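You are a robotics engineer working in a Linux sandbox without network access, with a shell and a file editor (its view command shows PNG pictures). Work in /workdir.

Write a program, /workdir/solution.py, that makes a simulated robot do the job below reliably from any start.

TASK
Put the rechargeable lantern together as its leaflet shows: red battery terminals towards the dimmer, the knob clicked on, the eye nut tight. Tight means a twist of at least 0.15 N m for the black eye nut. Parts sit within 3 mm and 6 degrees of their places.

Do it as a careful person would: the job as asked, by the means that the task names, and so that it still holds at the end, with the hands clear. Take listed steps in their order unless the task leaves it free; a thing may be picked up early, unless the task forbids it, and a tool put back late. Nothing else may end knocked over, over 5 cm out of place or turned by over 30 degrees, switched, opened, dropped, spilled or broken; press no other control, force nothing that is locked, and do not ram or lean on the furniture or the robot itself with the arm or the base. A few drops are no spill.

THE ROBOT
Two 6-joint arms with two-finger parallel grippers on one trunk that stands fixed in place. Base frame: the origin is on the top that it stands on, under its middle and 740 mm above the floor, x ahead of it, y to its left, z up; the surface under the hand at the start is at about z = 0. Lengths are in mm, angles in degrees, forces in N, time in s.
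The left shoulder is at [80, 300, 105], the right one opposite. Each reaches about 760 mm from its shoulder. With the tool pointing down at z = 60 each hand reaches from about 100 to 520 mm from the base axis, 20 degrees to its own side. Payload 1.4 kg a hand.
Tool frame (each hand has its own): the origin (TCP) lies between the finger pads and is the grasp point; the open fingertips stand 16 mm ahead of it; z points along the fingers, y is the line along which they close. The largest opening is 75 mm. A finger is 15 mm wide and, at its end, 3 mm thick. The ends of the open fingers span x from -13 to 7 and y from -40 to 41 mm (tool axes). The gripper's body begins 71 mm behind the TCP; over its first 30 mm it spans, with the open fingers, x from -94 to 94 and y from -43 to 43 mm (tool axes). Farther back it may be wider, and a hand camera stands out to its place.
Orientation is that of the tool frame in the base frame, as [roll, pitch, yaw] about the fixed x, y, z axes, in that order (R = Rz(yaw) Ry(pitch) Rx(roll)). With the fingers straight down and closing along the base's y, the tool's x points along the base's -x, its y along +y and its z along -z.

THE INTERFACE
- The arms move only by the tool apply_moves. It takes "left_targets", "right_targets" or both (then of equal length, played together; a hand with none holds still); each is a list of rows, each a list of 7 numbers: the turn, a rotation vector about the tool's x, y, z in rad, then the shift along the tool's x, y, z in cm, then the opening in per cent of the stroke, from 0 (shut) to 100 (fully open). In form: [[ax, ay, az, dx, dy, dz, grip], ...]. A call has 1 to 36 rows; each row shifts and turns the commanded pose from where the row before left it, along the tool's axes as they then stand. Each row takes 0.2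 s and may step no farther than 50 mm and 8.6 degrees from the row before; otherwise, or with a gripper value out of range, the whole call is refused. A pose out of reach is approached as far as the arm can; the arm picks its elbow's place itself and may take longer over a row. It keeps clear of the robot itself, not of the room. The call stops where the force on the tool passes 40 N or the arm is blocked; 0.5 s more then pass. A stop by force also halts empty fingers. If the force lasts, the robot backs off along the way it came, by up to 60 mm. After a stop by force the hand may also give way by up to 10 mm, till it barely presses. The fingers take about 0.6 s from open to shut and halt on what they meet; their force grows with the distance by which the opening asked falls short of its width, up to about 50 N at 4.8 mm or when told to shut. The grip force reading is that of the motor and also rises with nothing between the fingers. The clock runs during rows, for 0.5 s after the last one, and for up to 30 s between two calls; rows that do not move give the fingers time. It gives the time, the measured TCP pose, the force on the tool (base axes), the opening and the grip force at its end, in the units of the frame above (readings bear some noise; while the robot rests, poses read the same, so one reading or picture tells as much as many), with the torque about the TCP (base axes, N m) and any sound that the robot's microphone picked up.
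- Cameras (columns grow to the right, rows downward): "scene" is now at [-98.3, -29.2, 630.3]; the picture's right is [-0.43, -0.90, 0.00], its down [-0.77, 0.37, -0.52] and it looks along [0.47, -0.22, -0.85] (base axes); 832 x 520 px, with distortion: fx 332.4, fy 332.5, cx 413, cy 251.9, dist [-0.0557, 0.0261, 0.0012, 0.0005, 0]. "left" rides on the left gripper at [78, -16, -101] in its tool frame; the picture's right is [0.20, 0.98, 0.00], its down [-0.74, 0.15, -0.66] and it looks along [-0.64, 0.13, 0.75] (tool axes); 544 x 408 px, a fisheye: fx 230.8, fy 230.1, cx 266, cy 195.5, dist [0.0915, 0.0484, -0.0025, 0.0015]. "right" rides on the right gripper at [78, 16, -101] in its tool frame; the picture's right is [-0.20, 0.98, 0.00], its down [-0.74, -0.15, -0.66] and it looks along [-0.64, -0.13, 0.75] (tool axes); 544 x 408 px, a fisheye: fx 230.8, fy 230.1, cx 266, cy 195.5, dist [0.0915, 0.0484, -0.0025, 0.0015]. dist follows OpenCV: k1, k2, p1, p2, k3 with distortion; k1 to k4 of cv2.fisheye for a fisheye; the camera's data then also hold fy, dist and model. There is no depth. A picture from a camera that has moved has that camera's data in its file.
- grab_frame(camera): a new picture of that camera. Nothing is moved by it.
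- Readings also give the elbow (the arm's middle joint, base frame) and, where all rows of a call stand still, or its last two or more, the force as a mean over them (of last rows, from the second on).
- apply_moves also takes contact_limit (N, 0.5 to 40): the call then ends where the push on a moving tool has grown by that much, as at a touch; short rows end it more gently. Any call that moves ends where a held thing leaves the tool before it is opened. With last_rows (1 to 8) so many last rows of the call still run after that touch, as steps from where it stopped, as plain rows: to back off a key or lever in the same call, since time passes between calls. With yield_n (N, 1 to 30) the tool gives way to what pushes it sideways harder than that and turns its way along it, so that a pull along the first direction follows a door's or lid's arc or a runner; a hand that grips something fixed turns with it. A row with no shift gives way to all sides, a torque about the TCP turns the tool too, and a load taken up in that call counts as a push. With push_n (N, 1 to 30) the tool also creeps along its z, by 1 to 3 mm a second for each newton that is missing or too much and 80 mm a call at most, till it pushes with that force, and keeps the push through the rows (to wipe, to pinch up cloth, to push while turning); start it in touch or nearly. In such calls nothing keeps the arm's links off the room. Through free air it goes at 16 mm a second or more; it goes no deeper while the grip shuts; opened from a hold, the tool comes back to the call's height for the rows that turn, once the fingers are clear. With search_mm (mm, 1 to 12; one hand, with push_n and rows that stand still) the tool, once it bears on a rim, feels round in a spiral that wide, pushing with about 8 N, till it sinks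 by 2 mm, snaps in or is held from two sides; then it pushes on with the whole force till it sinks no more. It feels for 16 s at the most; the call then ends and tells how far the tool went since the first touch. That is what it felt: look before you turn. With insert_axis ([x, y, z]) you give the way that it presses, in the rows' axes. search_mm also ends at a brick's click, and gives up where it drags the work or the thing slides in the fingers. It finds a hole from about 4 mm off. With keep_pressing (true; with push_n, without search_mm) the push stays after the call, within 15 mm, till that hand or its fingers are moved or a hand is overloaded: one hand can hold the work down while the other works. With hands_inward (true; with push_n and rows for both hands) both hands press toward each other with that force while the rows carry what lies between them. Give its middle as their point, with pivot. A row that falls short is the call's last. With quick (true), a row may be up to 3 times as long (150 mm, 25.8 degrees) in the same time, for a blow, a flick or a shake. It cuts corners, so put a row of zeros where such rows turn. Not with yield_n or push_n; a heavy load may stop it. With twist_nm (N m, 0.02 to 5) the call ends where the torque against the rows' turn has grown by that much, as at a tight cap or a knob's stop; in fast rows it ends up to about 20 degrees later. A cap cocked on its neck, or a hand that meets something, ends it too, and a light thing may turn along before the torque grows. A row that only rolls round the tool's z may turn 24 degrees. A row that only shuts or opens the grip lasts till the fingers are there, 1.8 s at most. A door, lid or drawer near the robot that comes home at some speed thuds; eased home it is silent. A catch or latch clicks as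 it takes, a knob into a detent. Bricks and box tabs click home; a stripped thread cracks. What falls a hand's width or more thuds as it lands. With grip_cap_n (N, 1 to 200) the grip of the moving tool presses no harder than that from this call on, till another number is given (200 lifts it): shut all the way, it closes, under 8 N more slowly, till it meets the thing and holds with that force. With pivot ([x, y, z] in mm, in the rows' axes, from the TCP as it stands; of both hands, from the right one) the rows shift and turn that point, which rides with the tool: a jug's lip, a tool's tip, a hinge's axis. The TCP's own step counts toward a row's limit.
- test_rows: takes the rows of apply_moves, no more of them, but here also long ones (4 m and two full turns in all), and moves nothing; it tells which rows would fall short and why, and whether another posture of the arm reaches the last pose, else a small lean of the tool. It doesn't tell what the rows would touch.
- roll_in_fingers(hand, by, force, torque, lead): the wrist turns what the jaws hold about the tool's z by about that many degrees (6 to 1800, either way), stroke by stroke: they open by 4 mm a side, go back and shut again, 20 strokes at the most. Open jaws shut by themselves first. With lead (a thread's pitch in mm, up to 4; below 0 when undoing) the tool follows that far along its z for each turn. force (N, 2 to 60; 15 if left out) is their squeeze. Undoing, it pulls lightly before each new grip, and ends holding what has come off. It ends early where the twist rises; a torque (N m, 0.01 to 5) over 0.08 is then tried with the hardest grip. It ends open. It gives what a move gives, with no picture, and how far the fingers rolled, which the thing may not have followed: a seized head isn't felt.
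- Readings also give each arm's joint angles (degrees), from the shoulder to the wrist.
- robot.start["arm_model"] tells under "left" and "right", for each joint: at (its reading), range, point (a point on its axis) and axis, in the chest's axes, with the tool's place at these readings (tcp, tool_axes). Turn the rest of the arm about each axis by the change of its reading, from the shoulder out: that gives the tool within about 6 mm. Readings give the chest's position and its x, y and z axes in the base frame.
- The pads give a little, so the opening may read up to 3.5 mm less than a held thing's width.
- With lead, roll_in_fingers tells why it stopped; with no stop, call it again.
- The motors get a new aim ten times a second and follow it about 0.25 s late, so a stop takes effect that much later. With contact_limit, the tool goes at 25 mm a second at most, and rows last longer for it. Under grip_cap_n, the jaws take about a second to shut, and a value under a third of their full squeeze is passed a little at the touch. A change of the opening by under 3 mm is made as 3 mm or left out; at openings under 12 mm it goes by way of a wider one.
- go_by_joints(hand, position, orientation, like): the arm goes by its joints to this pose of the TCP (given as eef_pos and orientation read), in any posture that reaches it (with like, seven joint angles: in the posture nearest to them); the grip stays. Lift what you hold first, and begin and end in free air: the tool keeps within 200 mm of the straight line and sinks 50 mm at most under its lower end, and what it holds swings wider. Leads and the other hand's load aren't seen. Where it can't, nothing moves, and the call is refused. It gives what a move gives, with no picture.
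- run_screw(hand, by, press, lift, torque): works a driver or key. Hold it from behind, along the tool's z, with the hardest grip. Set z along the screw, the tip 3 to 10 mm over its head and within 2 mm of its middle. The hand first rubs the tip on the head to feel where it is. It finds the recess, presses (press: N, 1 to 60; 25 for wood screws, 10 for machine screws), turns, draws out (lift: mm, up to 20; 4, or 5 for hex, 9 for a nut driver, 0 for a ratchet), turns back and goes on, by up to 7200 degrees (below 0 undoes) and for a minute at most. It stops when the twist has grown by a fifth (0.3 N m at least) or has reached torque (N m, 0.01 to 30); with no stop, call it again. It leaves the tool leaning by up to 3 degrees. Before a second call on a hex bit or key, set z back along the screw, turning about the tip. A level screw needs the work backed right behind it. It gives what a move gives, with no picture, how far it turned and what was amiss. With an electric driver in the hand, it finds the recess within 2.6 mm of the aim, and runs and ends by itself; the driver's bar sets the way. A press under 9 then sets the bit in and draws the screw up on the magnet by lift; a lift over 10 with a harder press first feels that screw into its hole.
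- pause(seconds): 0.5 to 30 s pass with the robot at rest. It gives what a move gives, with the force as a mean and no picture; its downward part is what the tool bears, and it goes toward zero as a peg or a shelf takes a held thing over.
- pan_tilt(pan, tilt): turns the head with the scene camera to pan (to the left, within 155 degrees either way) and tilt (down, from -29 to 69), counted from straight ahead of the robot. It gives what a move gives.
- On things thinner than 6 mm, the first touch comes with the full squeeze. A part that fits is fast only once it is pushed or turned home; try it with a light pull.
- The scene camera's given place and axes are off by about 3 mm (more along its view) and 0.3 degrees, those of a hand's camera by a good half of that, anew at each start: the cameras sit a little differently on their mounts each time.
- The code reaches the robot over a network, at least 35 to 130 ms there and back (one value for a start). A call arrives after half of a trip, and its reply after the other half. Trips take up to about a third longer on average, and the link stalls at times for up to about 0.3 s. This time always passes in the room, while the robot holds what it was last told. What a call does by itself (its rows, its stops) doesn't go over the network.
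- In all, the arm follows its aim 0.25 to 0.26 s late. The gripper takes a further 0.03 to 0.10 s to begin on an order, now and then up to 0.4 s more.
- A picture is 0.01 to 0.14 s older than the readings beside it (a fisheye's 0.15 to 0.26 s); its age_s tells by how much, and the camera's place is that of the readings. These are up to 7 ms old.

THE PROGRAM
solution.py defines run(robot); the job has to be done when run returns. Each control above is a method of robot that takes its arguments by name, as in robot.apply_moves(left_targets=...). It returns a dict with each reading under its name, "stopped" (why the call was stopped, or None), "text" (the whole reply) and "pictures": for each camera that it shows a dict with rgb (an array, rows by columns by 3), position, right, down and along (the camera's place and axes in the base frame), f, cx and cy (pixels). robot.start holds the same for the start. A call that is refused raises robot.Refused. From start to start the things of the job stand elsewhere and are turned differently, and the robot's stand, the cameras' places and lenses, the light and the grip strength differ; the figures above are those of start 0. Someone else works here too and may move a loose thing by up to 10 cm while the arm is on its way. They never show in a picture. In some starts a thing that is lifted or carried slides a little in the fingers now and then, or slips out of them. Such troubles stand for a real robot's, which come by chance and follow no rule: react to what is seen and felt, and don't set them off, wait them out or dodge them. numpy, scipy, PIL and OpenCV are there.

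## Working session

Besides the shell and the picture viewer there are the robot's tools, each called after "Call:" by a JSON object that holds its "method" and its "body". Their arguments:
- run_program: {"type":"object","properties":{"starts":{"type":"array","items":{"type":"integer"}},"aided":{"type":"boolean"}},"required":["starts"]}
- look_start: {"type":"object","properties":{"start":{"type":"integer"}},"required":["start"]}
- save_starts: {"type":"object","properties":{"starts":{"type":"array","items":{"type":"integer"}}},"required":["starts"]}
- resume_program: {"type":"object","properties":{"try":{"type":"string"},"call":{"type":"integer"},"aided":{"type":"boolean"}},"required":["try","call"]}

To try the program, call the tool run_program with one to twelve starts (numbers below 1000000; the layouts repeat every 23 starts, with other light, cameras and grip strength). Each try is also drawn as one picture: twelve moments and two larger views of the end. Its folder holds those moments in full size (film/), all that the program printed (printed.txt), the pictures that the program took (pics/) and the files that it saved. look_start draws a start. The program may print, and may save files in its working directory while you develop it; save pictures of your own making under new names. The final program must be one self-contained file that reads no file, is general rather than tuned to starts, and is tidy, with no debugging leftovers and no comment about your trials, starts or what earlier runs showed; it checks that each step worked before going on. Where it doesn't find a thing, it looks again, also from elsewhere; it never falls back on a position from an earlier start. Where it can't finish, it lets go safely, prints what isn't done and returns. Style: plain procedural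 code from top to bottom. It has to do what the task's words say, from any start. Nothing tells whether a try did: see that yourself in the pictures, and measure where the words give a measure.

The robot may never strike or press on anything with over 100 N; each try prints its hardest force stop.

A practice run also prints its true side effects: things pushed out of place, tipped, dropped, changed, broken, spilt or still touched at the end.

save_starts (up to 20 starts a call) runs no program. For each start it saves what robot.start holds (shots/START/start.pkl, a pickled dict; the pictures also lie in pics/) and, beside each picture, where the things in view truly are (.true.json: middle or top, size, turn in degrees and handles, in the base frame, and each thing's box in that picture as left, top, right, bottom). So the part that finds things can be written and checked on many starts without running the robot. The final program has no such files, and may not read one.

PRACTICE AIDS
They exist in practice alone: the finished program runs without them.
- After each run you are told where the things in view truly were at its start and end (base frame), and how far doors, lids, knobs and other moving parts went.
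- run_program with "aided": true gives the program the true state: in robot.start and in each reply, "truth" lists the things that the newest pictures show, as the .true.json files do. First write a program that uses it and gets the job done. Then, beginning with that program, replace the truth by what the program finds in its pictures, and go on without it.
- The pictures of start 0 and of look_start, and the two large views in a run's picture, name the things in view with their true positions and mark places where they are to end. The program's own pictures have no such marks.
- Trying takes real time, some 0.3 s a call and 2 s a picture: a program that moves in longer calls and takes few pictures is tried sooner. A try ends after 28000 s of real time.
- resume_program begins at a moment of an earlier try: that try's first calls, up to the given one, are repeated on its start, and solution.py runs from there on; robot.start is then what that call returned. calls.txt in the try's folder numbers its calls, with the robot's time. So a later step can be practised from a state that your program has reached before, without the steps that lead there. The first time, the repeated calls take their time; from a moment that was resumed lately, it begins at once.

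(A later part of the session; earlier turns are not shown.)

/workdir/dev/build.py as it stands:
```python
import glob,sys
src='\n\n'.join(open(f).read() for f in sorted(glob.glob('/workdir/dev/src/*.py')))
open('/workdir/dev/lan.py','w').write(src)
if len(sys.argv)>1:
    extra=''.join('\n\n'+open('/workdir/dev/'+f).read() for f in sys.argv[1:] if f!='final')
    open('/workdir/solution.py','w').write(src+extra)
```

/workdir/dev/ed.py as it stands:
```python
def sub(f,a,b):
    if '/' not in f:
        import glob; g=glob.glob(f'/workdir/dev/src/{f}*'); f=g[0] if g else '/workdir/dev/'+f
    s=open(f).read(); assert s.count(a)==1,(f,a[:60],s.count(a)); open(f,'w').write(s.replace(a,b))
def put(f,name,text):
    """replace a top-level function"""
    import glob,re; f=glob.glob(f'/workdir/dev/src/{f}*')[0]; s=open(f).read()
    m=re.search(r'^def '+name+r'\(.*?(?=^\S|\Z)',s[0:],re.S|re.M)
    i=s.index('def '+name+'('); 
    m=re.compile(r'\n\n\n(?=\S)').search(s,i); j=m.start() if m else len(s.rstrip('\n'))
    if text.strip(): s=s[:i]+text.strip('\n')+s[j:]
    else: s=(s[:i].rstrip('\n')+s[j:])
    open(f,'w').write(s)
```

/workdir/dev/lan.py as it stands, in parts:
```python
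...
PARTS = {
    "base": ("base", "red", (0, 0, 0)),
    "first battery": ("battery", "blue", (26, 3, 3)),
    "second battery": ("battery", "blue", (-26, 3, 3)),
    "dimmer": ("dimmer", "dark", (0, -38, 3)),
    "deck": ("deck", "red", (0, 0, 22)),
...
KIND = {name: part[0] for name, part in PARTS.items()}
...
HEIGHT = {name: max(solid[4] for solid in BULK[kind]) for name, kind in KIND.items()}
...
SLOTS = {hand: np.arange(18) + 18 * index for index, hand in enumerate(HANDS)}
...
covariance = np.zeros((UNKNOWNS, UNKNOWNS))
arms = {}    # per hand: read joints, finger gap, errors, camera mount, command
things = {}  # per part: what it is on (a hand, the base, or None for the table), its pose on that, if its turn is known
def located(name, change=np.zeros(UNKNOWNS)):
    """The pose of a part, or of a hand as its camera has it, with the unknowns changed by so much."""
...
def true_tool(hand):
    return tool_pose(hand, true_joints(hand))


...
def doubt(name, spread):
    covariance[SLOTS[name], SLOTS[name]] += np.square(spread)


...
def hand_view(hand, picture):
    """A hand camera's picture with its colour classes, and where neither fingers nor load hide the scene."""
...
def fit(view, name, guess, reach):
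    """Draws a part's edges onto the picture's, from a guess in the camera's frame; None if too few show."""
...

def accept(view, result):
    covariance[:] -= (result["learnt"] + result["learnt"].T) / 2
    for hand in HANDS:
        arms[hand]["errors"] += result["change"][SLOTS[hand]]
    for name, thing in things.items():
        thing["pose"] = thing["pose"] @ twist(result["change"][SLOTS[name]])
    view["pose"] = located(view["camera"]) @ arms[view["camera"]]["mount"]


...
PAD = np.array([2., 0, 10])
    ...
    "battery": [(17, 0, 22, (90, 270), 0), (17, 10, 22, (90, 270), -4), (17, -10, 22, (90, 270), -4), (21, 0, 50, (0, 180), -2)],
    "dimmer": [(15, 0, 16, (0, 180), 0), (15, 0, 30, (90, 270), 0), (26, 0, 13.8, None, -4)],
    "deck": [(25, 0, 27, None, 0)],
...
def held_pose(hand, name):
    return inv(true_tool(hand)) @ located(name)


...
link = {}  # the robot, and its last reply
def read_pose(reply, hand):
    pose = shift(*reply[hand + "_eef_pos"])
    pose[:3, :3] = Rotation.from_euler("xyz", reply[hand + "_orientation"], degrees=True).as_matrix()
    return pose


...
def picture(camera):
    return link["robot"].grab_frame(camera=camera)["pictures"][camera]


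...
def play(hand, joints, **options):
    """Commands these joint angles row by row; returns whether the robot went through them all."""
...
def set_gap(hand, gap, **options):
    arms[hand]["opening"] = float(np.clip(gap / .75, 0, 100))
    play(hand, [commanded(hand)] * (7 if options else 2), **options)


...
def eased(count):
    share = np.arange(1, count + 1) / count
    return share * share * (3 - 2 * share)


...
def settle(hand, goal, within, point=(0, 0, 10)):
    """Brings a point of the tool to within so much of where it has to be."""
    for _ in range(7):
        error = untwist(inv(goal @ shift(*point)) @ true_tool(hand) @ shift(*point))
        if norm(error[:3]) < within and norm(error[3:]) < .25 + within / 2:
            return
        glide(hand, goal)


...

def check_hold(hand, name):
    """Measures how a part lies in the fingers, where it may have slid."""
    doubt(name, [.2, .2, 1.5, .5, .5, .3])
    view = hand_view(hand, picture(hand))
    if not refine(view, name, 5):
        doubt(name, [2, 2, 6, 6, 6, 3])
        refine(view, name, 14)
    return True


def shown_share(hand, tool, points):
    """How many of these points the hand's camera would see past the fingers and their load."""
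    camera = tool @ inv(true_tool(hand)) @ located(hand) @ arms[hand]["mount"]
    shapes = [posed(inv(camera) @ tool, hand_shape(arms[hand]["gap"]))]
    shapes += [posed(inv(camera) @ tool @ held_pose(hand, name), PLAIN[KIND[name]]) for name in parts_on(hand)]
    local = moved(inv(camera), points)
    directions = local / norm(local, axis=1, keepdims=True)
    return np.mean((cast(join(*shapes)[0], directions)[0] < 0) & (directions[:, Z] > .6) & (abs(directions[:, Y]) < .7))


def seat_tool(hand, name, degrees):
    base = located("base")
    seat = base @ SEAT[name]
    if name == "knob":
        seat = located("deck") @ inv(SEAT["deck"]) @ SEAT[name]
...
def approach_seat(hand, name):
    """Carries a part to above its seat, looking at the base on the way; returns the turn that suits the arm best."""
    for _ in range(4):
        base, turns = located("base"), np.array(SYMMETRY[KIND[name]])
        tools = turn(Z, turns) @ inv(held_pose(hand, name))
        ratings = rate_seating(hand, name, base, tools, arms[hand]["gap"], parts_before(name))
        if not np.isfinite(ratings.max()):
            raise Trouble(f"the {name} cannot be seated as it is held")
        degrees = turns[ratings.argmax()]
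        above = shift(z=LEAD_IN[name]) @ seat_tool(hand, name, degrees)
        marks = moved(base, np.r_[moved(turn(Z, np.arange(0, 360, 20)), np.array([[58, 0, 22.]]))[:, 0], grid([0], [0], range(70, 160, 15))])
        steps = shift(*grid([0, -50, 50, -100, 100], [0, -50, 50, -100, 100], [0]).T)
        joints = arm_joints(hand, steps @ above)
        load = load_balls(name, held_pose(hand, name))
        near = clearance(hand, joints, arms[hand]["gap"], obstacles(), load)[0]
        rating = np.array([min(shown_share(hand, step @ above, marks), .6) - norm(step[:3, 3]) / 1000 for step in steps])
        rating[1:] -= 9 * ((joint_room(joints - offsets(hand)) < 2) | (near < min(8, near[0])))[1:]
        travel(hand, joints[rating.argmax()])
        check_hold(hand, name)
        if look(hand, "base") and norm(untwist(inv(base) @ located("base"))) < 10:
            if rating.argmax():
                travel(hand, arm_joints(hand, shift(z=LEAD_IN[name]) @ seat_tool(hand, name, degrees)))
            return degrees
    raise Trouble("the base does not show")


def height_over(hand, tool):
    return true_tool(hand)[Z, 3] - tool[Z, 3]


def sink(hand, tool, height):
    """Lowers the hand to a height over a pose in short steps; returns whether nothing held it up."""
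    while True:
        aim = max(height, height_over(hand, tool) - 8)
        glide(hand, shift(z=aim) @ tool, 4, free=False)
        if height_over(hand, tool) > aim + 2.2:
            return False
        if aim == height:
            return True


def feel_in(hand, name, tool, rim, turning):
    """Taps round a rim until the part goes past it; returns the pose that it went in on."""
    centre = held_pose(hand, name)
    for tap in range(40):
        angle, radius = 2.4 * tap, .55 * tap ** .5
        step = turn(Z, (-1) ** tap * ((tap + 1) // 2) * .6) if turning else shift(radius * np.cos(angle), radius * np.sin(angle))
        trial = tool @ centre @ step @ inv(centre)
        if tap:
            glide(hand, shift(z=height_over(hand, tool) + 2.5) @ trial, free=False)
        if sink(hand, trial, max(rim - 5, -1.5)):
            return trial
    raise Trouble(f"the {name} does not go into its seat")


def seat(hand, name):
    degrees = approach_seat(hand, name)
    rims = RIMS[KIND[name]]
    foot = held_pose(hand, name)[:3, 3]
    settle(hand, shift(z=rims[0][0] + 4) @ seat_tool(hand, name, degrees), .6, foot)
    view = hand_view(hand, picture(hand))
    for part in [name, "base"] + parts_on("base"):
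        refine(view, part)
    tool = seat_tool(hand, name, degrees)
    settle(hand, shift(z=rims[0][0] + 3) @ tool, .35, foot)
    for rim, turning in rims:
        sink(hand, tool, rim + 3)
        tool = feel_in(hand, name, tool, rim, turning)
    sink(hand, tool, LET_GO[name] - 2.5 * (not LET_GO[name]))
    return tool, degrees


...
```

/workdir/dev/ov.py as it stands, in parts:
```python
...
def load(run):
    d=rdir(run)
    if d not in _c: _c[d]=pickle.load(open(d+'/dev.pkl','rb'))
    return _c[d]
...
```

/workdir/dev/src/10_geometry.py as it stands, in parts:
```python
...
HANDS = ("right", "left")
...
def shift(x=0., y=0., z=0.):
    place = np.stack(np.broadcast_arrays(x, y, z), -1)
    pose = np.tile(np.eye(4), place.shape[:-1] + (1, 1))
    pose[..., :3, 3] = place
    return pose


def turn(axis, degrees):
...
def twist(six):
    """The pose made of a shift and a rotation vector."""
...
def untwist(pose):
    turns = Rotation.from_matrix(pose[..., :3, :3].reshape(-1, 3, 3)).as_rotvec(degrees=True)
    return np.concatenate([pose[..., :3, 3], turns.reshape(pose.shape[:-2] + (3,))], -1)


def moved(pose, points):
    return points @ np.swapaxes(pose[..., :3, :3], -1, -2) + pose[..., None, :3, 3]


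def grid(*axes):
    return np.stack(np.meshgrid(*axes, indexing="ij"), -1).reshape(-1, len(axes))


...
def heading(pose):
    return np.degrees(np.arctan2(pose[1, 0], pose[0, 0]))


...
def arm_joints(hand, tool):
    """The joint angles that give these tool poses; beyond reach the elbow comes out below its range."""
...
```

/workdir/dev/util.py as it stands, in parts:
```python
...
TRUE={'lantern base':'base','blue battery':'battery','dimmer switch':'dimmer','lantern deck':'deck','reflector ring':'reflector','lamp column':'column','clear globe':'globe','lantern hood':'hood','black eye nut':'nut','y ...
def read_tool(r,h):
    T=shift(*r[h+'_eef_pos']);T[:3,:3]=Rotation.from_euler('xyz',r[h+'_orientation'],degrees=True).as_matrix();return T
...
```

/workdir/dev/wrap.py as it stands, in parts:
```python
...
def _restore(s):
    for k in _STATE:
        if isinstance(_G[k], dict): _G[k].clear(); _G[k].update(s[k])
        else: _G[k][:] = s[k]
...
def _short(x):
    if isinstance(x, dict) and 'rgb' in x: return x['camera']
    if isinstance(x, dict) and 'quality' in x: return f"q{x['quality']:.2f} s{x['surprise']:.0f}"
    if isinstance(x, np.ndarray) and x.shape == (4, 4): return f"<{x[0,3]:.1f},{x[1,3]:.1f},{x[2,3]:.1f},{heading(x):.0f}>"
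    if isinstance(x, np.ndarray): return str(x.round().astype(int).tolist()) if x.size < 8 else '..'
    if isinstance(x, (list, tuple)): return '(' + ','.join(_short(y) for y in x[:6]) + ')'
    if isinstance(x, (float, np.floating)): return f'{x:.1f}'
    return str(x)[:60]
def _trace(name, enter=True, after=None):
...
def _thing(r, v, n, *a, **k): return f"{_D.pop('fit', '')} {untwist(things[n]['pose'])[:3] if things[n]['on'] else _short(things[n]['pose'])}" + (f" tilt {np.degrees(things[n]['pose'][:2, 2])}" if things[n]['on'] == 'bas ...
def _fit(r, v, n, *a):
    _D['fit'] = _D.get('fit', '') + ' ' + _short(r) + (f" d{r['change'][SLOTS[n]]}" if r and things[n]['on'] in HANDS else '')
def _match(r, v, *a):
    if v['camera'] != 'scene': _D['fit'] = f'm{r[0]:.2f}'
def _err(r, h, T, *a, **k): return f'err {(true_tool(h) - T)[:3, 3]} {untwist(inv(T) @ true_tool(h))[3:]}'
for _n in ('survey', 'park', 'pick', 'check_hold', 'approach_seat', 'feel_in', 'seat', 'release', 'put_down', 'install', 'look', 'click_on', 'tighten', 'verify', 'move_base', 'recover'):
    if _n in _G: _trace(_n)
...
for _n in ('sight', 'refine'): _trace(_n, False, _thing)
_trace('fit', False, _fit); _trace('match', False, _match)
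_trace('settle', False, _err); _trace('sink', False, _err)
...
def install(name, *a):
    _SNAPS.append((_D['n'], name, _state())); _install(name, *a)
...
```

```bash
cd /workdir/dev; cat >> wrap.py <<'E'
def _resume(robot, run, n):
    d = _pk.load(open(sorted(_gl.glob(f'/workdir/runs/{run:03d}_*'))[0] + '/dev.pkl' if isinstance(run, int) else f'/workdir/runs/{run}/dev.pkl', 'rb'))
    s = [s[2] for s in d['snaps'] if s[0] == n] or [c[3]['state'] for c in d['calls'] if c[0] == n and 'state' in c[3]]
    _restore(s[0]); link.update(robot=robot, reply=robot.start); _D['n'] = n
E
cat > exp.py <<'E'
def _main(robot):
    _resume(robot, 12, 49)
    hand = 'right'; rng = np.random.default_rng(0)
    T0 = arms[hand]['command'].copy()
    def rep(tag, cmds):
        errs = []
        for k in range(6):
            T = shift(*rng.uniform(-3, 3, 3)) @ T0
            c = arm_joints(hand, T)
            play(hand, cmds(c, T))
            errs.append(untwist(inv(T) @ read_pose(link['reply'], hand)))
        errs = np.array(errs); print(tag, 'mean', errs.mean(0), 'sd', errs.std(0))
    F = np.array([.2, .7, .55, .42, .35, .3])
    S = np.array([1, 1, -1, 1, 1, 1])
    for h, a0, a1, N in ((1, 2, .6, 12), (1, 3, .6, 24), (2, 1.6, .6, 8), (2, 1.6, .6, 16), (3, 1.5, .6, 10)):
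        rep((h, a0, a1, N), lambda c, T: [c] + [c + S * F * a * (-1) ** i for i, a in enumerate(np.linspace(a0, a1, N)) for _ in range(h)] + [c])
    for up in (6, 12):
        def uni(c, T):
            top = arm_joints(hand, shift(z=up) @ T); way = np.where(c > top, 1, -1)
            top = c - way * np.maximum(abs(top - c), .4) - 2 * F * way
            return [top, top, top] + [top + (c - top) * s for s in eased(4)] + [c]
        rep(('uni', up), uni)
    r = link['reply']; p = picture(hand); print(r['right_eef_pos'], r['right_orientation'], p['position'], p['right'])
E
python3 build.py wrap.py exp.py
```

```text
(no output)
```

Call:
{"method": "resume_program", "body": {"try": "runs/012_start23", "call": 49}}

```text
start 23: the program ran to its end; ended at 309 s after 43 calls; force stops 0; side effects: wl cell1 is still touched; picture: runs/013_start23/film.png
truly, at the start (base frame, mm): lantern base middle [373.0, -157.0, 79.0], turned -28.0 degrees; blue battery middle [239.0, -416.0, 17.0], turned 130.0 degrees; blue battery middle [242.0, -190.0, 17.0], turned 73.0 degrees; dimmer switch middle [138.0, -110.0, 27.0], turned -20.0 degrees; lantern deck middle [219.0, 10.0, 18.0], turned -71.0 degrees; reflector ring middle [162.0, -208.0, 7.0], turned 53.0 degrees; lamp column middle [266.0, -491.0, 32.0], turned -122.0 degrees; clear globe middle [618.0, -413.0, 42.0], turned 112.0 degrees; lantern hood middle [370.0, -398.0, 14.0], turned -164.0 degrees; yellow dimmer knob middle [383.0, 6.0, 8.0], turned 29.0 degrees; black eye nut middle [472.0, -308.0, 15.0], turned -68.0 degrees; lantern leaflet middle [571.0, -26.0, 133.0], turned -59.0 degrees
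truly, at the end (base frame, mm): lantern base middle [373.0, -157.0, 79.0], turned -28.0 degrees; blue battery middle [239.0, -416.0, 17.0], turned 130.0 degrees; blue battery middle [396.0, -168.0, 64.0], turned -28.0 degrees; dimmer switch middle [138.0, -110.0, 27.0], turned -20.0 degrees; lantern deck middle [219.0, 10.0, 18.0], turned -71.0 degrees; reflector ring middle [162.0, -208.0, 7.0], turned 53.0 degrees; lamp column middle [266.0, -491.0, 32.0], turned -122.0 degrees; clear globe middle [618.0, -413.0, 42.0], turned 112.0 degrees; lantern hood middle [370.0, -398.0, 14.0], turned -164.0 degrees; yellow dimmer knob middle [383.0, 6.0, 8.0], turned 29.0 degrees; black eye nut middle [472.0, -308.0, 15.0], turned -68.0 degrees; lantern leaflet middle [571.0, -26.0, 133.0], turned -59.0 degrees; clamp disc middle [-118.0, 642.0, 5.0], turned -59.0 degrees; scrap tray middle [-202.0, 520.0, 12.0], turned -59.0 degrees; burnt transformer middle [-180.0, 732.0, 14.0], turned -39.0 degrees; new transformer middle [-292.0, 660.0, 14.0], turned 11.0 degrees
(1, 2, 0.6, 12) mean [-2.16 -0.11  4.59  0.29 -0.04  0.13] sd [0.52 0.26 0.92 0.1  0.14 0.12]
(1, 3, 0.6, 24) mean [-1.41  0.24  2.95  0.3  -0.11 -0.14] sd [0.72 0.24 0.43 0.06 0.08 0.09]
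(2, 1.6, 0.6, 8) mean [-1.8   0.11  3.74  0.31 -0.07 -0.03] sd [0.49 0.38 0.76 0.14 0.11 0.11]
(2, 1.6, 0.6, 16) mean [-1.48  0.19  3.72  0.34 -0.07 -0.11] sd [0.32 0.33 1.03 0.05 0.07 0.07]
(3, 1.5, 0.6, 10) mean [-1.87  0.74  3.9   0.31 -0.11 -0.21] sd [0.59 0.43 0.6  0.05 0.08 0.13]
('uni', 6) mean [-0.55  1.49 -2.64  0.04 -0.92 -0.08] sd [0.19 0.8  0.79 0.1  0.08 0.07]
('uni', 12) mean [-1.56  1.34 -1.51  0.12 -0.82 -0.07] sd [0.66 0.44 2.67 0.38 0.32 0.1 ]
[399.1, -169.4, 85.1] [-179.4, -10.4, 148.4] [ 358.3 -124.4  197.2] [ 0.68  0.73 -0.05]
placed 0 cpu 1 real 287
```

```bash
cd /workdir/dev; python3 - <<'E'
from ov import *
d=load(13); s=[c[3]['state'] for c in load(12)['calls'] if c[0]==49][0]
cmd=s['arms']['right']['command']; hand='right'
for n,k,kw,r in d['calls']:
    if k!='apply_moves': print({a:b for a,b in r['pic'].items()}); continue
    for row in kw[hand+'_targets']: cmd=cmd@twist(np.r_[np.array(row[3:6])*10,np.degrees(row[:3])])
    c=arm_joints(hand,cmd); q=arm_joints(hand,read_tool(r,hand)); j=np.array(r['right_joint angles'])[[0,1,3,4,5,6]]
    print(n,len(kw[hand+'_targets']),'c',c,'c-q',c-q,'q-j',q-j)
E
```

```text
50 14 c [12.93 35.7  70.61 82.58 82.54 43.99] c-q [ 0.09 -0.38 -0.42  0.63 -0.38 -0.15] q-j [-0.07 -0.02 -0.07  0.05  0.02  0.04]
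51 14 c [13.49 34.88 70.74 83.2  82.45 44.55] c-q [ 0.07 -0.62 -0.41  0.7  -0.25 -0.06] q-j [ 0.02 -0.01 -0.06 -0.    0.    0.  ]
52 14 c [13.3  35.77 69.81 83.26 82.48 44.37] c-q [-0.01 -0.13 -0.44  0.62 -0.17 -0.18] q-j [ 0.02  0.   -0.05  0.04 -0.05  0.05]
53 14 c [13.31 36.33 69.64 82.87 82.48 44.37] c-q [ 0.03 -0.3  -0.52  0.73 -0.32 -0.12] q-j [-0.02  0.04 -0.04  0.04 -0.   -0.  ]
54 14 c [12.7  35.93 69.31 83.69 82.57 43.76] c-q [ 0.04 -0.59 -0.4   0.58 -0.09  0.23] q-j [-0.04  0.02  0.01  0.01 -0.04  0.03]
55 14 c [13.5  35.16 70.8  82.86 82.45 44.56] c-q [ 0.09 -0.53 -0.44  0.78 -0.25 -0.06] q-j [ 0.01 -0.12  0.14 -0.12  0.01  0.01]
56 26 c [13.11 35.24 71.37 82.26 82.51 44.18] c-q [-0.04 -0.33 -0.25  0.52 -0.28  0.09] q-j [ 0.06  0.06 -0.08  0.04 -0.01 -0.02]
57 26 c [13.35 35.01 70.89 82.93 82.47 44.41] c-q [-0.06 -0.51 -0.05  0.43 -0.35  0.09] q-j [ 0.01  0.12 -0.06 -0.    0.02 -0.08]
58 26 c [13.02 35.65 69.38 83.84 82.52 44.09] c-q [-0.21 -0.17 -0.24  0.35 -0.14  0.13] q-j [ 0.03  0.02  0.02 -0.    0.07 -0.04]
59 26 c [13.2  36.33 68.76 83.76 82.5  44.26] c-q [-0.03 -0.35 -0.05  0.29 -0.34  0.01] q-j [ 0.03 -0.02  0.02  0.07  0.03 -0.05]
60 26 c [13.01 35.81 70.31 82.76 82.53 44.08] c-q [-0.03 -0.48  0.09  0.12 -0.22  0.14] q-j [ 0.04  0.09 -0.08  0.14 -0.06 -0.06]
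61 26 c [13.12 35.89 69.93 83.04 82.51 44.18] c-q [-0.03 -0.45 -0.    0.32 -0.35  0.11] q-j [ 0.05  0.04 -0.07  0.02  0.06  0.07]
62 18 c [13.46 35.62 69.52 83.68 82.46 44.52] c-q [ 0.08 -0.58 -0.17  0.5  -0.18 -0.05] q-j [-0.02 -0.1   0.09 -0.02  0.04 -0.03]
63 18 c [13.22 35.35 70.79 82.71 82.49 44.29] c-q [-0.05 -0.2  -0.2   0.57 -0.19 -0.04] q-j [-0.02 -0.05  0.08 -0.05 -0.02  0.03]
64 18 c [12.99 35.63 70.24 83.01 82.53 44.05] c-q [-0.08 -0.33 -0.21  0.34 -0.28  0.08] q-j [-0.03  0.06 -0.05 -0.03  0.01 -0.03]
65 18 c [12.85 36.04 69.27 83.59 82.55 43.91] c-q [-0.   -0.52 -0.27  0.51 -0.36  0.16] q-j [-0.05  0.06 -0.17  0.08  0.01 -0.05]
66 18 c [13.49 34.99 70.73 83.1  82.45 44.55] c-q [-0.01 -0.44 -0.26  0.6  -0.32 -0.06] q-j [-0.   -0.07  0.09 -0.1  -0.02  0.01]
67 18 c [13.49 35.29 71.24 82.28 82.45 44.55] c-q [-0.03 -0.49 -0.21  0.36 -0.28  0.14] q-j [ 0.03 -0.02  0.06 -0.08 -0.06  0.01]
68 34 c [12.89 35.18 70.89 82.83 82.55 43.95] c-q [-0.06 -0.52  0.03  0.3  -0.28  0.1 ] q-j [ 0.04  0.    0.07 -0.08  0.03  0.05]
69 34 c [12.87 35.93 70.23 82.74 82.55 43.93] c-q [-0.07 -0.54 -0.29  0.63 -0.28  0.08] q-j [ 0.04  0.07  0.01  0.01  0.03 -0.05]
70 34 c [12.91 35.32 71.15 82.42 82.54 43.98] c-q [-0.06 -0.32 -0.18  0.45 -0.28  0.07] q-j [-0.02  0.04 -0.06 -0.03 -0.08 -0.1 ]
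71 34 c [12.96 35.59 69.94 83.37 82.53 44.02] c-q [-0.11 -0.4  -0.49  0.57 -0.26 -0.03] q-j [-0.03 -0.02  0.03 -0.01 -0.01  0.06]
72 34 c [13.55 35.23 70.92 82.66 82.44 44.61] c-q [-0.02 -0.21 -0.13  0.22 -0.34  0.03] q-j [-0.03  0.04 -0.05  0.04 -0.02 -0.01]
73 34 c [13.32 34.95 70.6  83.29 82.48 44.38] c-q [-0.11 -0.51 -0.23  0.54 -0.29  0.15] q-j [ 0.03 -0.03  0.03  0.04  0.07  0.03]
74 32 c [13.52 35.59 70.16 83.07 82.45 44.58] c-q [-0.09 -0.4  -0.02  0.36 -0.29  0.14] q-j [ 0.01 -0.01 -0.02  0.01  0.04  0.03]
75 32 c [13.25 35.44 69.73 83.68 82.49 44.31] c-q [-0.1  -0.39 -0.27  0.52 -0.36  0.14] q-j [-0.05  0.02  0.1  -0.04  0.05 -0.03]
76 32 c [13.02 36.2  68.82 83.85 82.52 44.08] c-q [-0.1  -0.4  -0.34  0.54 -0.15  0.16] q-j [ 0.02 -0.09  0.06 -0.08 -0.03  0.02]
77 32 c [13.16 35.53 69.87 83.46 82.5  44.22] c-q [-0.18 -0.65  0.17  0.35 -0.36  0.16] q-j [ 0.04  0.07 -0.09  0.11  0.06 -0.04]
78 32 c [13.35 35.47 70.07 83.3  82.47 44.41] c-q [-0.02 -0.63 -0.18  0.64 -0.25 -0.07] q-j [-0.03 -0.   -0.05  0.06  0.03  0.07]
79 32 c [12.75 36.07 69.08 83.76 82.57 43.81] c-q [-0.1  -0.79  0.31  0.41 -0.3   0.24] q-j [ 0.04  0.06 -0.03  0.05 -0.03 -0.03]
80 8 c [13.43 36.37 69.56 82.89 82.46 44.5 ] c-q [-0.25  0.23  0.54 -0.06 -0.51 -0.31] q-j [-0.02  0.05 -0.07  0.06 -0.03  0.01]
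81 8 c [13.46 36.24 68.49 84.09 82.46 44.52] c-q [-0.35  0.11  0.72 -0.14 -0.51 -0.32] q-j [ 0.01  0.02 -0.03  0.03 -0.03 -0.06]
82 8 c [13.59 35.13 70.36 83.31 82.44 44.65] c-q [-0.44 -0.08  0.79 -0.13 -0.77 -0.49] q-j [ 0.03 -0.09  0.07 -0.06  0.01  0.04]
83 8 c [13.06 36.04 69.8  83.03 82.52 44.12] c-q [-0.4   0.15  0.99 -0.37 -0.73 -0.28] q-j [ 0.06  0.09 -0.09  0.1   0.04  0.  ]
84 8 c [13.42 36.15 69.58 83.1  82.46 44.48] c-q [-0.19  0.29  0.17  0.16 -0.59 -0.25] q-j [ 0.02  0.05 -0.09  0.04 -0.05  0.03]
85 8 c [13.09 35.56 69.63 83.69 82.51 44.15] c-q [-0.2   0.47  0.06  0.15 -0.67 -0.17] q-j [-0.01 -0.01  0.07  0.03 -0.02 -0.08]
86 8 c [13.42 34.91 71.1  82.82 82.46 44.48] c-q [-0.23 -0.16  1.1  -0.33 -0.6  -0.19] q-j [-0.05  0.06 -0.1   0.05 -0.04 -0.04]
87 8 c [13.41 34.93 71.89 82.02 82.47 44.47] c-q [-0.27 -0.07  0.51 -0.03 -0.65 -0.3 ] q-j [-0.02 -0.01  0.08 -0.06  0.02 -0.04]
88 8 c [13.1  35.92 69.05 83.9  82.51 44.16] c-q [-0.29 -1.25  1.01 -0.21 -0.69 -0.  ] q-j [-0.01  0.07 -0.16  0.11 -0.   -0.03]
89 8 c [13.5  35.02 71.67 82.13 82.45 44.56] c-q [-0.14  0.13  0.52  0.05 -0.8  -0.31] q-j [-0.06  0.09 -0.15  0.08  0.05 -0.03]
90 8 c [13.11 35.25 70.07 83.55 82.51 44.17] c-q [-0.17  0.36  0.56 -0.02 -0.45 -0.26] q-j [-0.02 -0.11  0.11 -0.03 -0.04  0.04]
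91 8 c [12.93 35.57 70.55 82.77 82.54 43.99] c-q [-0.17  0.63  0.04  0.36 -0.6  -0.18] q-j [ 0.   -0.16  0.21 -0.09 -0.07 -0.02]
{'position': array([ 358.3, -124.4,  197.2]), 'right': array([ 0.68,  0.73, -0.05]), 'down': array([ 0.64, -0.57,  0.51]), 'along': array([ 0.35, -0.38, -0.86]), 'f': 230.8, 'cx': 266.0, 'cy': 195.5, 'fy': 230.1, 'dist': array([ 0.09,  0.05, -0.  ,  0.  ]), 'model': 'fisheye', 'age_s': 0.202}
```

```bash
cd /workdir/dev; python3 - <<'E'
from ov import *
d=load(12)
for n,k,kw,r in d['calls']:
    if n in (18,46,48,74,114,128,130,133):
        print(n,[(t['name'][-7:],t['centre'],t.get('yaw'),t.get('tilt')) for t in r['truth'] if any(w in t['name'] for w in ('battery','switch','base'))])
print(d['calls'][17][3]['truth'])
E
GAIN=1.3 python3 ov.py 12 base 240 3 18 49 74 114
```

```text
18 [('rn base', [373.0, -157.0, 79.0], -28.0, 0), ('battery', [242.0, -190.0, 17.0], 73.0, 0), (' switch', [138.0, -110.0, 27.0], -20.0, 0)]
46 [('rn base', [373.0, -157.0, 79.0], -28.0, 0), ('battery', [239.0, -416.0, 17.0], 130.0, 0), ('battery', [243.0, -190.0, 72.0], 73.0, 1), (' switch', [138.0, -110.0, 27.0], -20.0, 0)]
48 [('rn base', [373.0, -157.0, 79.0], -28.0, 0), ('battery', [239.0, -416.0, 17.0], 130.0, 0), ('battery', [397.0, -171.0, 64.0], -28.0, 1), (' switch', [138.0, -110.0, 27.0], -20.0, 0)]
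74 [('rn base', [373.0, -157.0, 79.0], -28.0, 0), ('battery', [239.0, -416.0, 17.0], 130.0, 0), ('battery', [397.0, -167.0, 22.0], -28.0, 1), (' switch', [138.0, -110.0, 27.0], -20.0, 0)]
114 [('rn base', [373.0, -157.0, 79.0], -28.0, 0), ('battery', [352.0, -143.0, 22.0], -28.0, 1), ('battery', [397.0, -167.0, 22.0], -28.0, 1), (' switch', [138.0, -110.0, 27.0], -20.0, 0)]
128 [('rn base', [373.0, -157.0, 79.0], -28.0, 0), ('battery', [352.0, -143.0, 22.0], -28.0, 1), ('battery', [397.0, -167.0, 22.0], -28.0, 1), (' switch', [141.0, -110.0, 83.0], -36.0, 0)]
130 [('rn base', [373.0, -157.0, 79.0], -28.0, 0), ('battery', [352.0, -143.0, 22.0], -28.0, 1), ('battery', [397.0, -167.0, 22.0], -28.0, 1), (' switch', [358.0, -193.0, 73.0], -33.0, 4)]
133 [('rn base', [373.0, -157.0, 79.0], -28.0, 0), ('battery', [352.0, -143.0, 22.0], -28.0, 1), ('battery', [397.0, -167.0, 22.0], -28.0, 1), (' switch', [354.0, -191.0, 46.0], -30.0, 2)]
[{'name': 'lantern base', 'centre': [373.0, -157.0, 79.0], 'size': [116.0, 116.0, 158.0], 'yaw': -28.0, 'tilt': 0, 'foot_top_z': [0.0, 159.0]}, {'name': 'blue battery', 'centre': [242.0, -190.0, 17.0], 'size': [22.0, 50.0, 34.0], 'yaw': 73.0, 'tilt': 0, 'foot_top_z': [0.0, 35.0]}, {'name': 'dimmer switch', 'centre': [138.0, -110.0, 27.0], 'size': [30.0, 16.0, 54.0], 'yaw': -20.0, 'tilt': 0, 'foot_top_z': [0.0, 54.0]}, {'name': 'lantern deck', 'centre': [219.0, 10.0, 18.0], 'size': [116.0, 116.0, 35.0], 'yaw': -71.0, 'tilt': 0, 'foot_top_z': [0.0, 35.0]}, {'name': 'reflector ring', 'centre': [162.0, -208.0, 7.0], 'size': [44.0, 44.0, 13.0], 'yaw': 53.0, 'tilt': 0, 'foot_top_z': [0.0, 13.0]}, {'name': 'lamp column', 'centre': [266.0, -491.0, 32.0], 'size': [24.0, 23.0, 64.0], 'yaw': -122.0, 'tilt': 0, 'foot_top_z': [0.0, 64.0]}, {'name': 'clear globe',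 'centre': [618.0, -413.0, 42.0], 'size': [50.0, 50.0, 84.0], 'yaw': 112.0, 'tilt': 0, 'foot_top_z': [0.0, 84.0]}, {'name': 'lantern hood', 'centre': [370.0, -398.0, 14.0], 'size': [80.0, 80.0, 27.0], 'yaw': -164.0, 'tilt': 0, 'foot_top_z': [0.0, 27.0]}, {'name': 'yellow dimmer knob', 'centre': [383.0, 6.0, 8.0], 'size': [17.0, 17.0, 15.0], 'yaw': 29.0, 'tilt': 0, 'foot_top_z': [0.0, 15.0]}, {'name': 'black eye nut', 'centre': [472.0, -308.0, 15.0], 'size': [28.0, 28.0, 31.0], 'yaw': -68.0, 'tilt': 0, 'foot_top_z': [0.0, 31.0]}, {'name': 'lantern leaflet', 'centre': [571.0, -26.0, 133.0], 'size': [420.0, 193.0, 265.0], 'yaw': -59.0, 'tilt': 0, 'foot_top_z': [0.0, 265.0]}, {'name': 'clamp disc', 'centre': [-118.0, 642.0, 5.0], 'size': [44.0, 43.0, 9.0], 'yaw': -59.0, 'tilt': 0, 'foot_top_z': [0.0, 9.0]}, {'name': 'scrap tray', 'centre': [-202.0, 520.0, 12.0], 'size': [150.0, 130.0, 24.0], 'yaw': -59.0, 'tilt': 0, 'foot_top_z': [0.0, 24.0]}, {'name': 'burnt transformer', 'centre': [-180.0, 732.0, 14.0], 'size': [81.0, 58.0, 28.0], 'yaw': -39.0, 'tilt': 0, 'foot_top_z': [0.0, 28.0]}, {'name': 'new transformer', 'centre': [-292.0, 660.0, 14.0], 'size': [81.0, 58.0, 28.0], 'yaw': 11.0, 'tilt': 0, 'foot_top_z': [0.0, 28.0]}, {'name': 'amplifier chassis', 'centre': [-386.0, 853.0, 27.0], 'size': [240.0, 177.0, 54.0], 'yaw': -59.0, 'tilt': 0, 'foot_top_z': [0.0, 54.0]}]
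```

View /workdir/tmp/o.png

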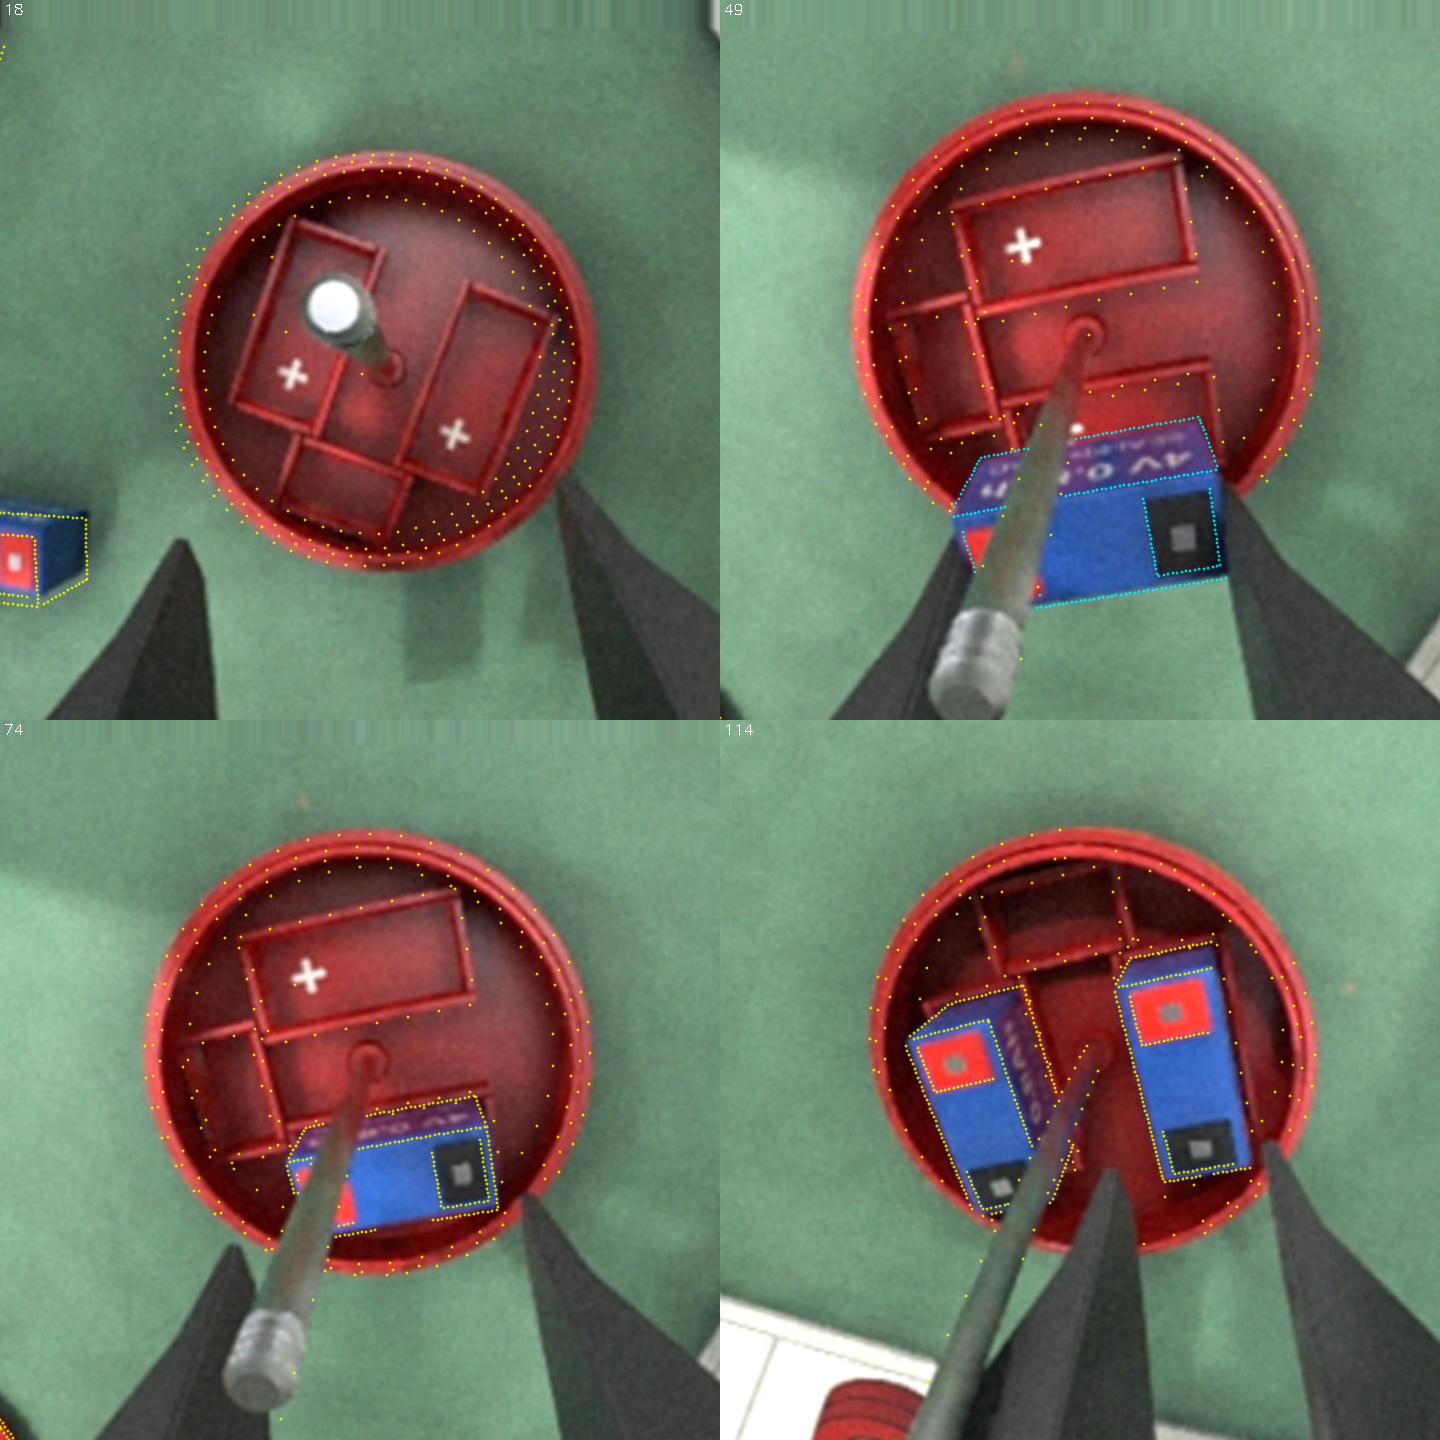

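```bash
cd /workdir/dev; python3 - <<'E'
from ov import *
d=load(12)
print([(t['centre'],t['foot_top_z']) for t in d['calls'][113][3]['truth'] if 'battery' in t['name']])
from ed import *
put('85','check_hold','''
def check_hold(hand, name):
    """Measures how a part lies in the fingers, where it may have slid or turned."""
    view = hand_view(hand, picture(hand))
    doubt(name, [.2, .2, .3, .3, .3, .3])
    before, pose = covariance.copy(), located(name)
    steady = fit(view, name, inv(view["pose"]) @ pose, 4)
    pad = true_tool(hand) @ shift(*PAD)
    slide = untwist(inv(pose) @ pad @ twist(1e-3 * np.diag([3, .1, 4, .5, 6, .5])) @ inv(pad) @ pose) / 1e-3
    covariance[np.ix_(SLOTS[name], SLOTS[name])] += slide.T @ slide + np.diag([0, 0, 0, 0, 0, 100])
    guesses = [pad @ shift(x, 0, z) @ turn(Y, lean) @ inv(pad) @ pose
               for x, z, lean in grid([0, -4, 4], [0, 5, -3], [0, -8, 8]) if not x * lean]
    if KIND[name] in ("dimmer", "deck"):
        guesses += [pose @ turn(Z, degrees) for degrees in (-18, -9, 9, 18)]
    results = [result for guess in guesses if (result := fit(view, name, inv(view["pose"]) @ guess, 6))]
    slid = max(results, key=merit, default=None)
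    if merit(slid) > max(.45, merit(steady) + .07):
        accept(view, slid)
        return True
    covariance[:] = before
    if merit(steady) > .4:
        accept(view, steady)
    return merit(steady) > .4
''')
sub('40','''def accept(view''','''def merit(result):
    return result["quality"] - result["surprise"] / 150 if result else 0


def accept(view''')
sub('60','''"dimmer": [(15, 0, 16, (0, 180), 0), (15, 0, 30, (90, 270), 0), (26, 0, 13.8, None, -4)],''','''"dimmer": [(17, 0, 16, (0, 180), 0), (17, 0, 30, (90, 270), 0), (26.5, 0, 13.5, None, -16)],''')
sub('85','''        if height_over(hand, tool) > aim + 2.2:''','''        if height_over(hand, tool) > aim + 2.5:''')
sub('85',"max(rim - 5, -1.5)","max(rim - 6, -3)")
sub('85',"3] @ tool, .35, foot)".replace('3] @','+ 3) @') ,"+ 3) @ tool, .8, foot)")
sub('85',"degrees), .6, foot)","degrees), 1.5, foot)")
sub('70',"for _ in range(7):","for _ in range(4):")
sub('20','(26, 3, 3))','(26, 3, 4.5))');sub('20','(-26, 3, 3))','(-26, 3, 4.5))');sub('20','(0, -38, 3))','(0, -38, 4.5))')
sub('wrap.py','''def _fit(r, v, n, *a):
''','''def _fit(r, v, n, *a):
    if len(_D.get('fit', '')) > 100: return
''')
sub('wrap.py',"'park', 'pick', 'check_hold', ","'park', 'pick', ")
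sub('wrap.py',"_trace('fit', False, _fit)","""def _held(r, h, n, *a):
    _D.pop('fit', None); t = [t for t in _D.get('truth', []) if _KN[KIND[n]] in t['name']]
    t = min(t, key=lambda t: norm(np.array(t['centre']) - located(n)[:3, 3]), default=None)
    return f"{_D.pop('acc', '')} held {untwist(held_pose(h, n))[:3]} mid {moved(located(n), np.array([[0, 0, HEIGHT[n] / 2]]))[0]} yaw {heading(located(n)):.0f} tilt {np.degrees(np.arccos(located(n)[2, 2])):.1f}" + (f" TRUE {t['centre']} {t['yaw']} {t['tilt']}" if t else '')
_KN = dict(base='base', battery='battery', dimmer='switch', deck='deck', knob='knob', reflector='reflector', column='column', globe='globe', hood='hood', nut='eye nut')
def _acc(r, v, res):
    n = [n for n in things if things[n]['on'] in HANDS]
    _D['acc'] = _short(res) + (f" d{res['change'][SLOTS[n[0]]]}" if n else '')
_trace('accept', False, _acc); _trace('check_hold', False, _held)
_trace('fit', False, _fit)""")
E
cat > exp.py <<'E'
def _main(robot):
    _resume(robot, 12, 114)
    for name in list(PARTS)[3:]: install(name)
E
python3 build.py wrap.py exp.py
```

```text
[([352.0, -143.0, 22.0], [5.0, 40.0]), ([397.0, -167.0, 22.0], [5.0, 40.0])]
```

Call:
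{"method": "resume_program", "body": {"try": "runs/012_start23", "call": 114, "aided": true}}

```text
start 23: the program ran to its end; ended at 272 s after 38 calls; force stops 0; side effects: wl dimmer is still touched; picture: runs/014_start23/film.png
truly, at the start (base frame, mm): lantern base middle [373.0, -157.0, 79.0], turned -28.0 degrees; blue battery middle [239.0, -416.0, 17.0], turned 130.0 degrees; blue battery middle [242.0, -190.0, 17.0], turned 73.0 degrees; dimmer switch middle [138.0, -110.0, 27.0], turned -20.0 degrees; lantern deck middle [219.0, 10.0, 18.0], turned -71.0 degrees; reflector ring middle [162.0, -208.0, 7.0], turned 53.0 degrees; lamp column middle [266.0, -491.0, 32.0], turned -122.0 degrees; clear globe middle [618.0, -413.0, 42.0], turned 112.0 degrees; lantern hood middle [370.0, -398.0, 14.0], turned -164.0 degrees; yellow dimmer knob middle [383.0, 6.0, 8.0], turned 29.0 degrees; black eye nut middle [472.0, -308.0, 15.0], turned -68.0 degrees; lantern leaflet middle [571.0, -26.0, 133.0], turned -59.0 degrees
truly, at the end (base frame, mm): lantern base middle [373.0, -157.0, 79.0], turned -28.0 degrees; blue battery middle [351.0, -144.0, 23.0], turned -28.0 degrees; blue battery middle [397.0, -167.0, 22.0], turned -28.0 degrees; dimmer switch middle [243.0, -117.0, 80.0], turned 180.0 degrees; lantern deck middle [219.0, 10.0, 18.0], turned -71.0 degrees; reflector ring middle [162.0, -208.0, 7.0], turned 53.0 degrees; lantern hood middle [370.0, -398.0, 14.0], turned -164.0 degrees; yellow dimmer knob middle [383.0, 6.0, 8.0], turned 29.0 degrees; lantern leaflet middle [571.0, -26.0, 133.0], turned -59.0 degrees; clamp disc middle [-118.0, 642.0, 5.0], turned -59.0 degrees; scrap tray middle [-202.0, 520.0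, 12.0], turned -59.0 degrees; burnt transformer middle [-180.0, 732.0, 14.0], turned -39.0 degrees; new transformer middle [-292.0, 660.0, 14.0], turned 11.0 degrees
EXC Trouble('the dimmer cannot be seated as it is held')
placed 2 cpu 5 real 163
```

```bash
cd /workdir; cat > dev/lg <<'E'
#!/bin/bash
# lg run [from to] : log without the routine lines
d=$(ls -d /workdir/runs/$(printf %03d $((10#${1%%_*})))_* | grep "${1#*_}" | head -1); [[ $1 != *_* ]] && d=$(ls -d /workdir/runs/$(printf %03d $((10#$1)))_* | head -1)
awk -v a=${2:-0} -v b=${3:-99999} '{n=substr($0,2,4)+0} n>=a && n<=b' $d/log.txt | grep -v -E "${SKIP:-park\(|^\[ *[0-9]+\] *-> True $|look\(|travel\(.*miss|sight\(.*-> True|set_gap.*force 0|^  File|^    [a-z^]}" | sed 's/-> None//; s/  */ /g; s/ t=[0-9]*$//' | cut -c1-${W:-200}
E
chmod +x dev/lg; dev/lg 14
```

```text
[ 114] install(dimmer)
[ 114] examine(right,dimmer)
[ 116] refine(right,second battery) -> True q0.60 s2 [-25.93 2.9 2.72] tilt [ 0.01 -0.28]
[ 116] -> True errors [ 0.78 0.12 0.2 -0.08 1.45 -2.91] [-0.65 -0.93 -1.84 0.21 -0.06 -0.03]
[ 116] plan_part(dimmer,10)
[ 116] -> (right,(0,11,18),<240.0,-120.0,0.0,0>) tilt -5
[ 116] pick(right,dimmer,(0,11,18))
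[ 120] settle(right,<133.2,-112.9,58.6,-20>,1.5) err [0.2 0.86 0.01] [-0.13 -0.11 -0.07]
[ 125] settle(right,<133.3,-112.9,33.6,-20>,0.7) err [0.29 0.5 0.23] [-0.04 0.23 -0.05]
[ 126] refine(right,dimmer,6) -> True q0.58 s6 <134.3,-113.2,0.0,160>
[ 127] set_gap(right,0){'grip_cap_n': 35} gap 15.6 force 31.1
[ 129] check_hold(right,dimmer) -> True q0.66 s3 d[ 0.27 0.07 -0.08 0.42 -0.71 -0.09] held [ 2.52 0.07 33.63] mid [ 133.4 -112.64 81.26] yaw 160 tilt 1.2 TRUE [138.0, -110.0, 81.0] -20.0 2
[ 129] put_down(right,dimmer,<240.0,-120.0,0.0,0>)
[ 131] check_hold(right,dimmer) -> True q0.80 s3 d[-0.04 0.16 0.3 0.41 -0.47 -0.14] held [ 2.54 0.23 33.33] mid [ 238.89 -118.25 84.15] yaw 0 tilt 1.3 TRUE [240.0, -116.0, 85.0] -180.0 2
[ 132] settle(right,<240.5,-119.7,39.4,-180>,1.5) err [-0.48 -0.73 -0.32] [0.16 0.16 0.15]
[ 133] sink(right,<240.5,-119.7,33.4,-180>,-2) -> True err [ 0.89 1.28 -0.14] [-0.14 -0.05 -0.14]
[ 133] release(right,dimmer,None,<240.0,-120.0,0.0,0>,55)
[ 136] examine(right,dimmer)
[ 138] refine(right,first battery) -> False q0.38 s1 [26.4 3.38 3.15] tilt [-0.47 -0.14]
[ 138] refine(right,second battery) -> True q0.63 s4 [-25.98 2.68 3.02] tilt [-0.02 -0.47]
[ 138] -> True errors [ 0.79 0.1 0.18 -0.04 1.55 -2.88] [-0.58 -0.92 -1.6 0.18 0.01 -0.03]
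[ 138] plan_part(dimmer,10)
[ 138] -> (right,(1,4,27),None) tilt -40
[ 138] pick(right,dimmer,(1,4,27))
[ 141] sight(right,base) -> False m0.55 q0.44 s1 <370.6,-159.2,0.1,-27>
[ 141] refine(right,second battery) -> True q0.65 s6 [-25.95 2.58 3.53] tilt [-0.13 -0.47]
[ 143] settle(right,<240.4,-123.9,59.1,-89>,1.5) err [ 0.07 -0.69 -1.01] [-0.21 0.03 0.36]
[ 144] sight(right,base) -> False m0.61 q0.38 s2 <370.7,-159.3,0.1,-27>
[ 144] refine(right,first battery) -> False q0.20 s0 [26.41 3.38 3.15] tilt [-0.48 -0.17]
[ 144] refine(right,second battery) -> True q0.56 s3 [-25.99 2.49 3.7 ] tilt [-0.02 -0.33]
[ 148] settle(right,<240.4,-123.9,34.1,-89>,0.7) err [ 0.79 -0.25 -0.32] [ 0.16 0.04 -0.09]
[ 149] refine(right,dimmer,6) -> True q0.82 s4 <240.3,-119.0,0.0,1>
[ 150] set_gap(right,0){'grip_cap_n': 35} gap 29.2 force 31.8
[ 152] check_hold(right,dimmer) -> True q0.60 s2 d[ 0.37 2.9 -0.14 6.76 -0.28 -1.9 ] held [15.54 -0.37 30.83] mid [ 240.01 -119.51 79.75] yaw -1 tilt 6.8 TRUE [243.0, -117.0, 80.0] 180.0 0
[ 152] seat(right,dimmer)
[ 152] approach_seat(right,dimmer)
[ 152] TROUBLE in approach_seat the dimmer cannot be seated as it is held
[ 152] TROUBLE in seat the dimmer cannot be seated as it is held
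[ 152] TROUBLE in install the dimmer cannot be seated as it is held
[ 152] Traceback (most recent call last):
 ~~~~~^^^^^^^^^^^^^^^
 ~~~~~~~^^^^^^
 _SNAPS.append((_D['n'], name, _state())); _install(name, *a)
 ~~~~~~~~^^^^^^^^^^
 ~^^^^^^^^^
 ~~~~^^^^^^^^^^^^
 ~^^^^^^^^^
 ~^^^^^^^^^
<run_path>.Trouble: the dimmer cannot be seated as it is held
```

```bash
cd /workdir/dev; GAIN=1.4 python3 ov.py 14 dimmer 120 4 126 129 131 144 149 152
```

```text
(no output)
```

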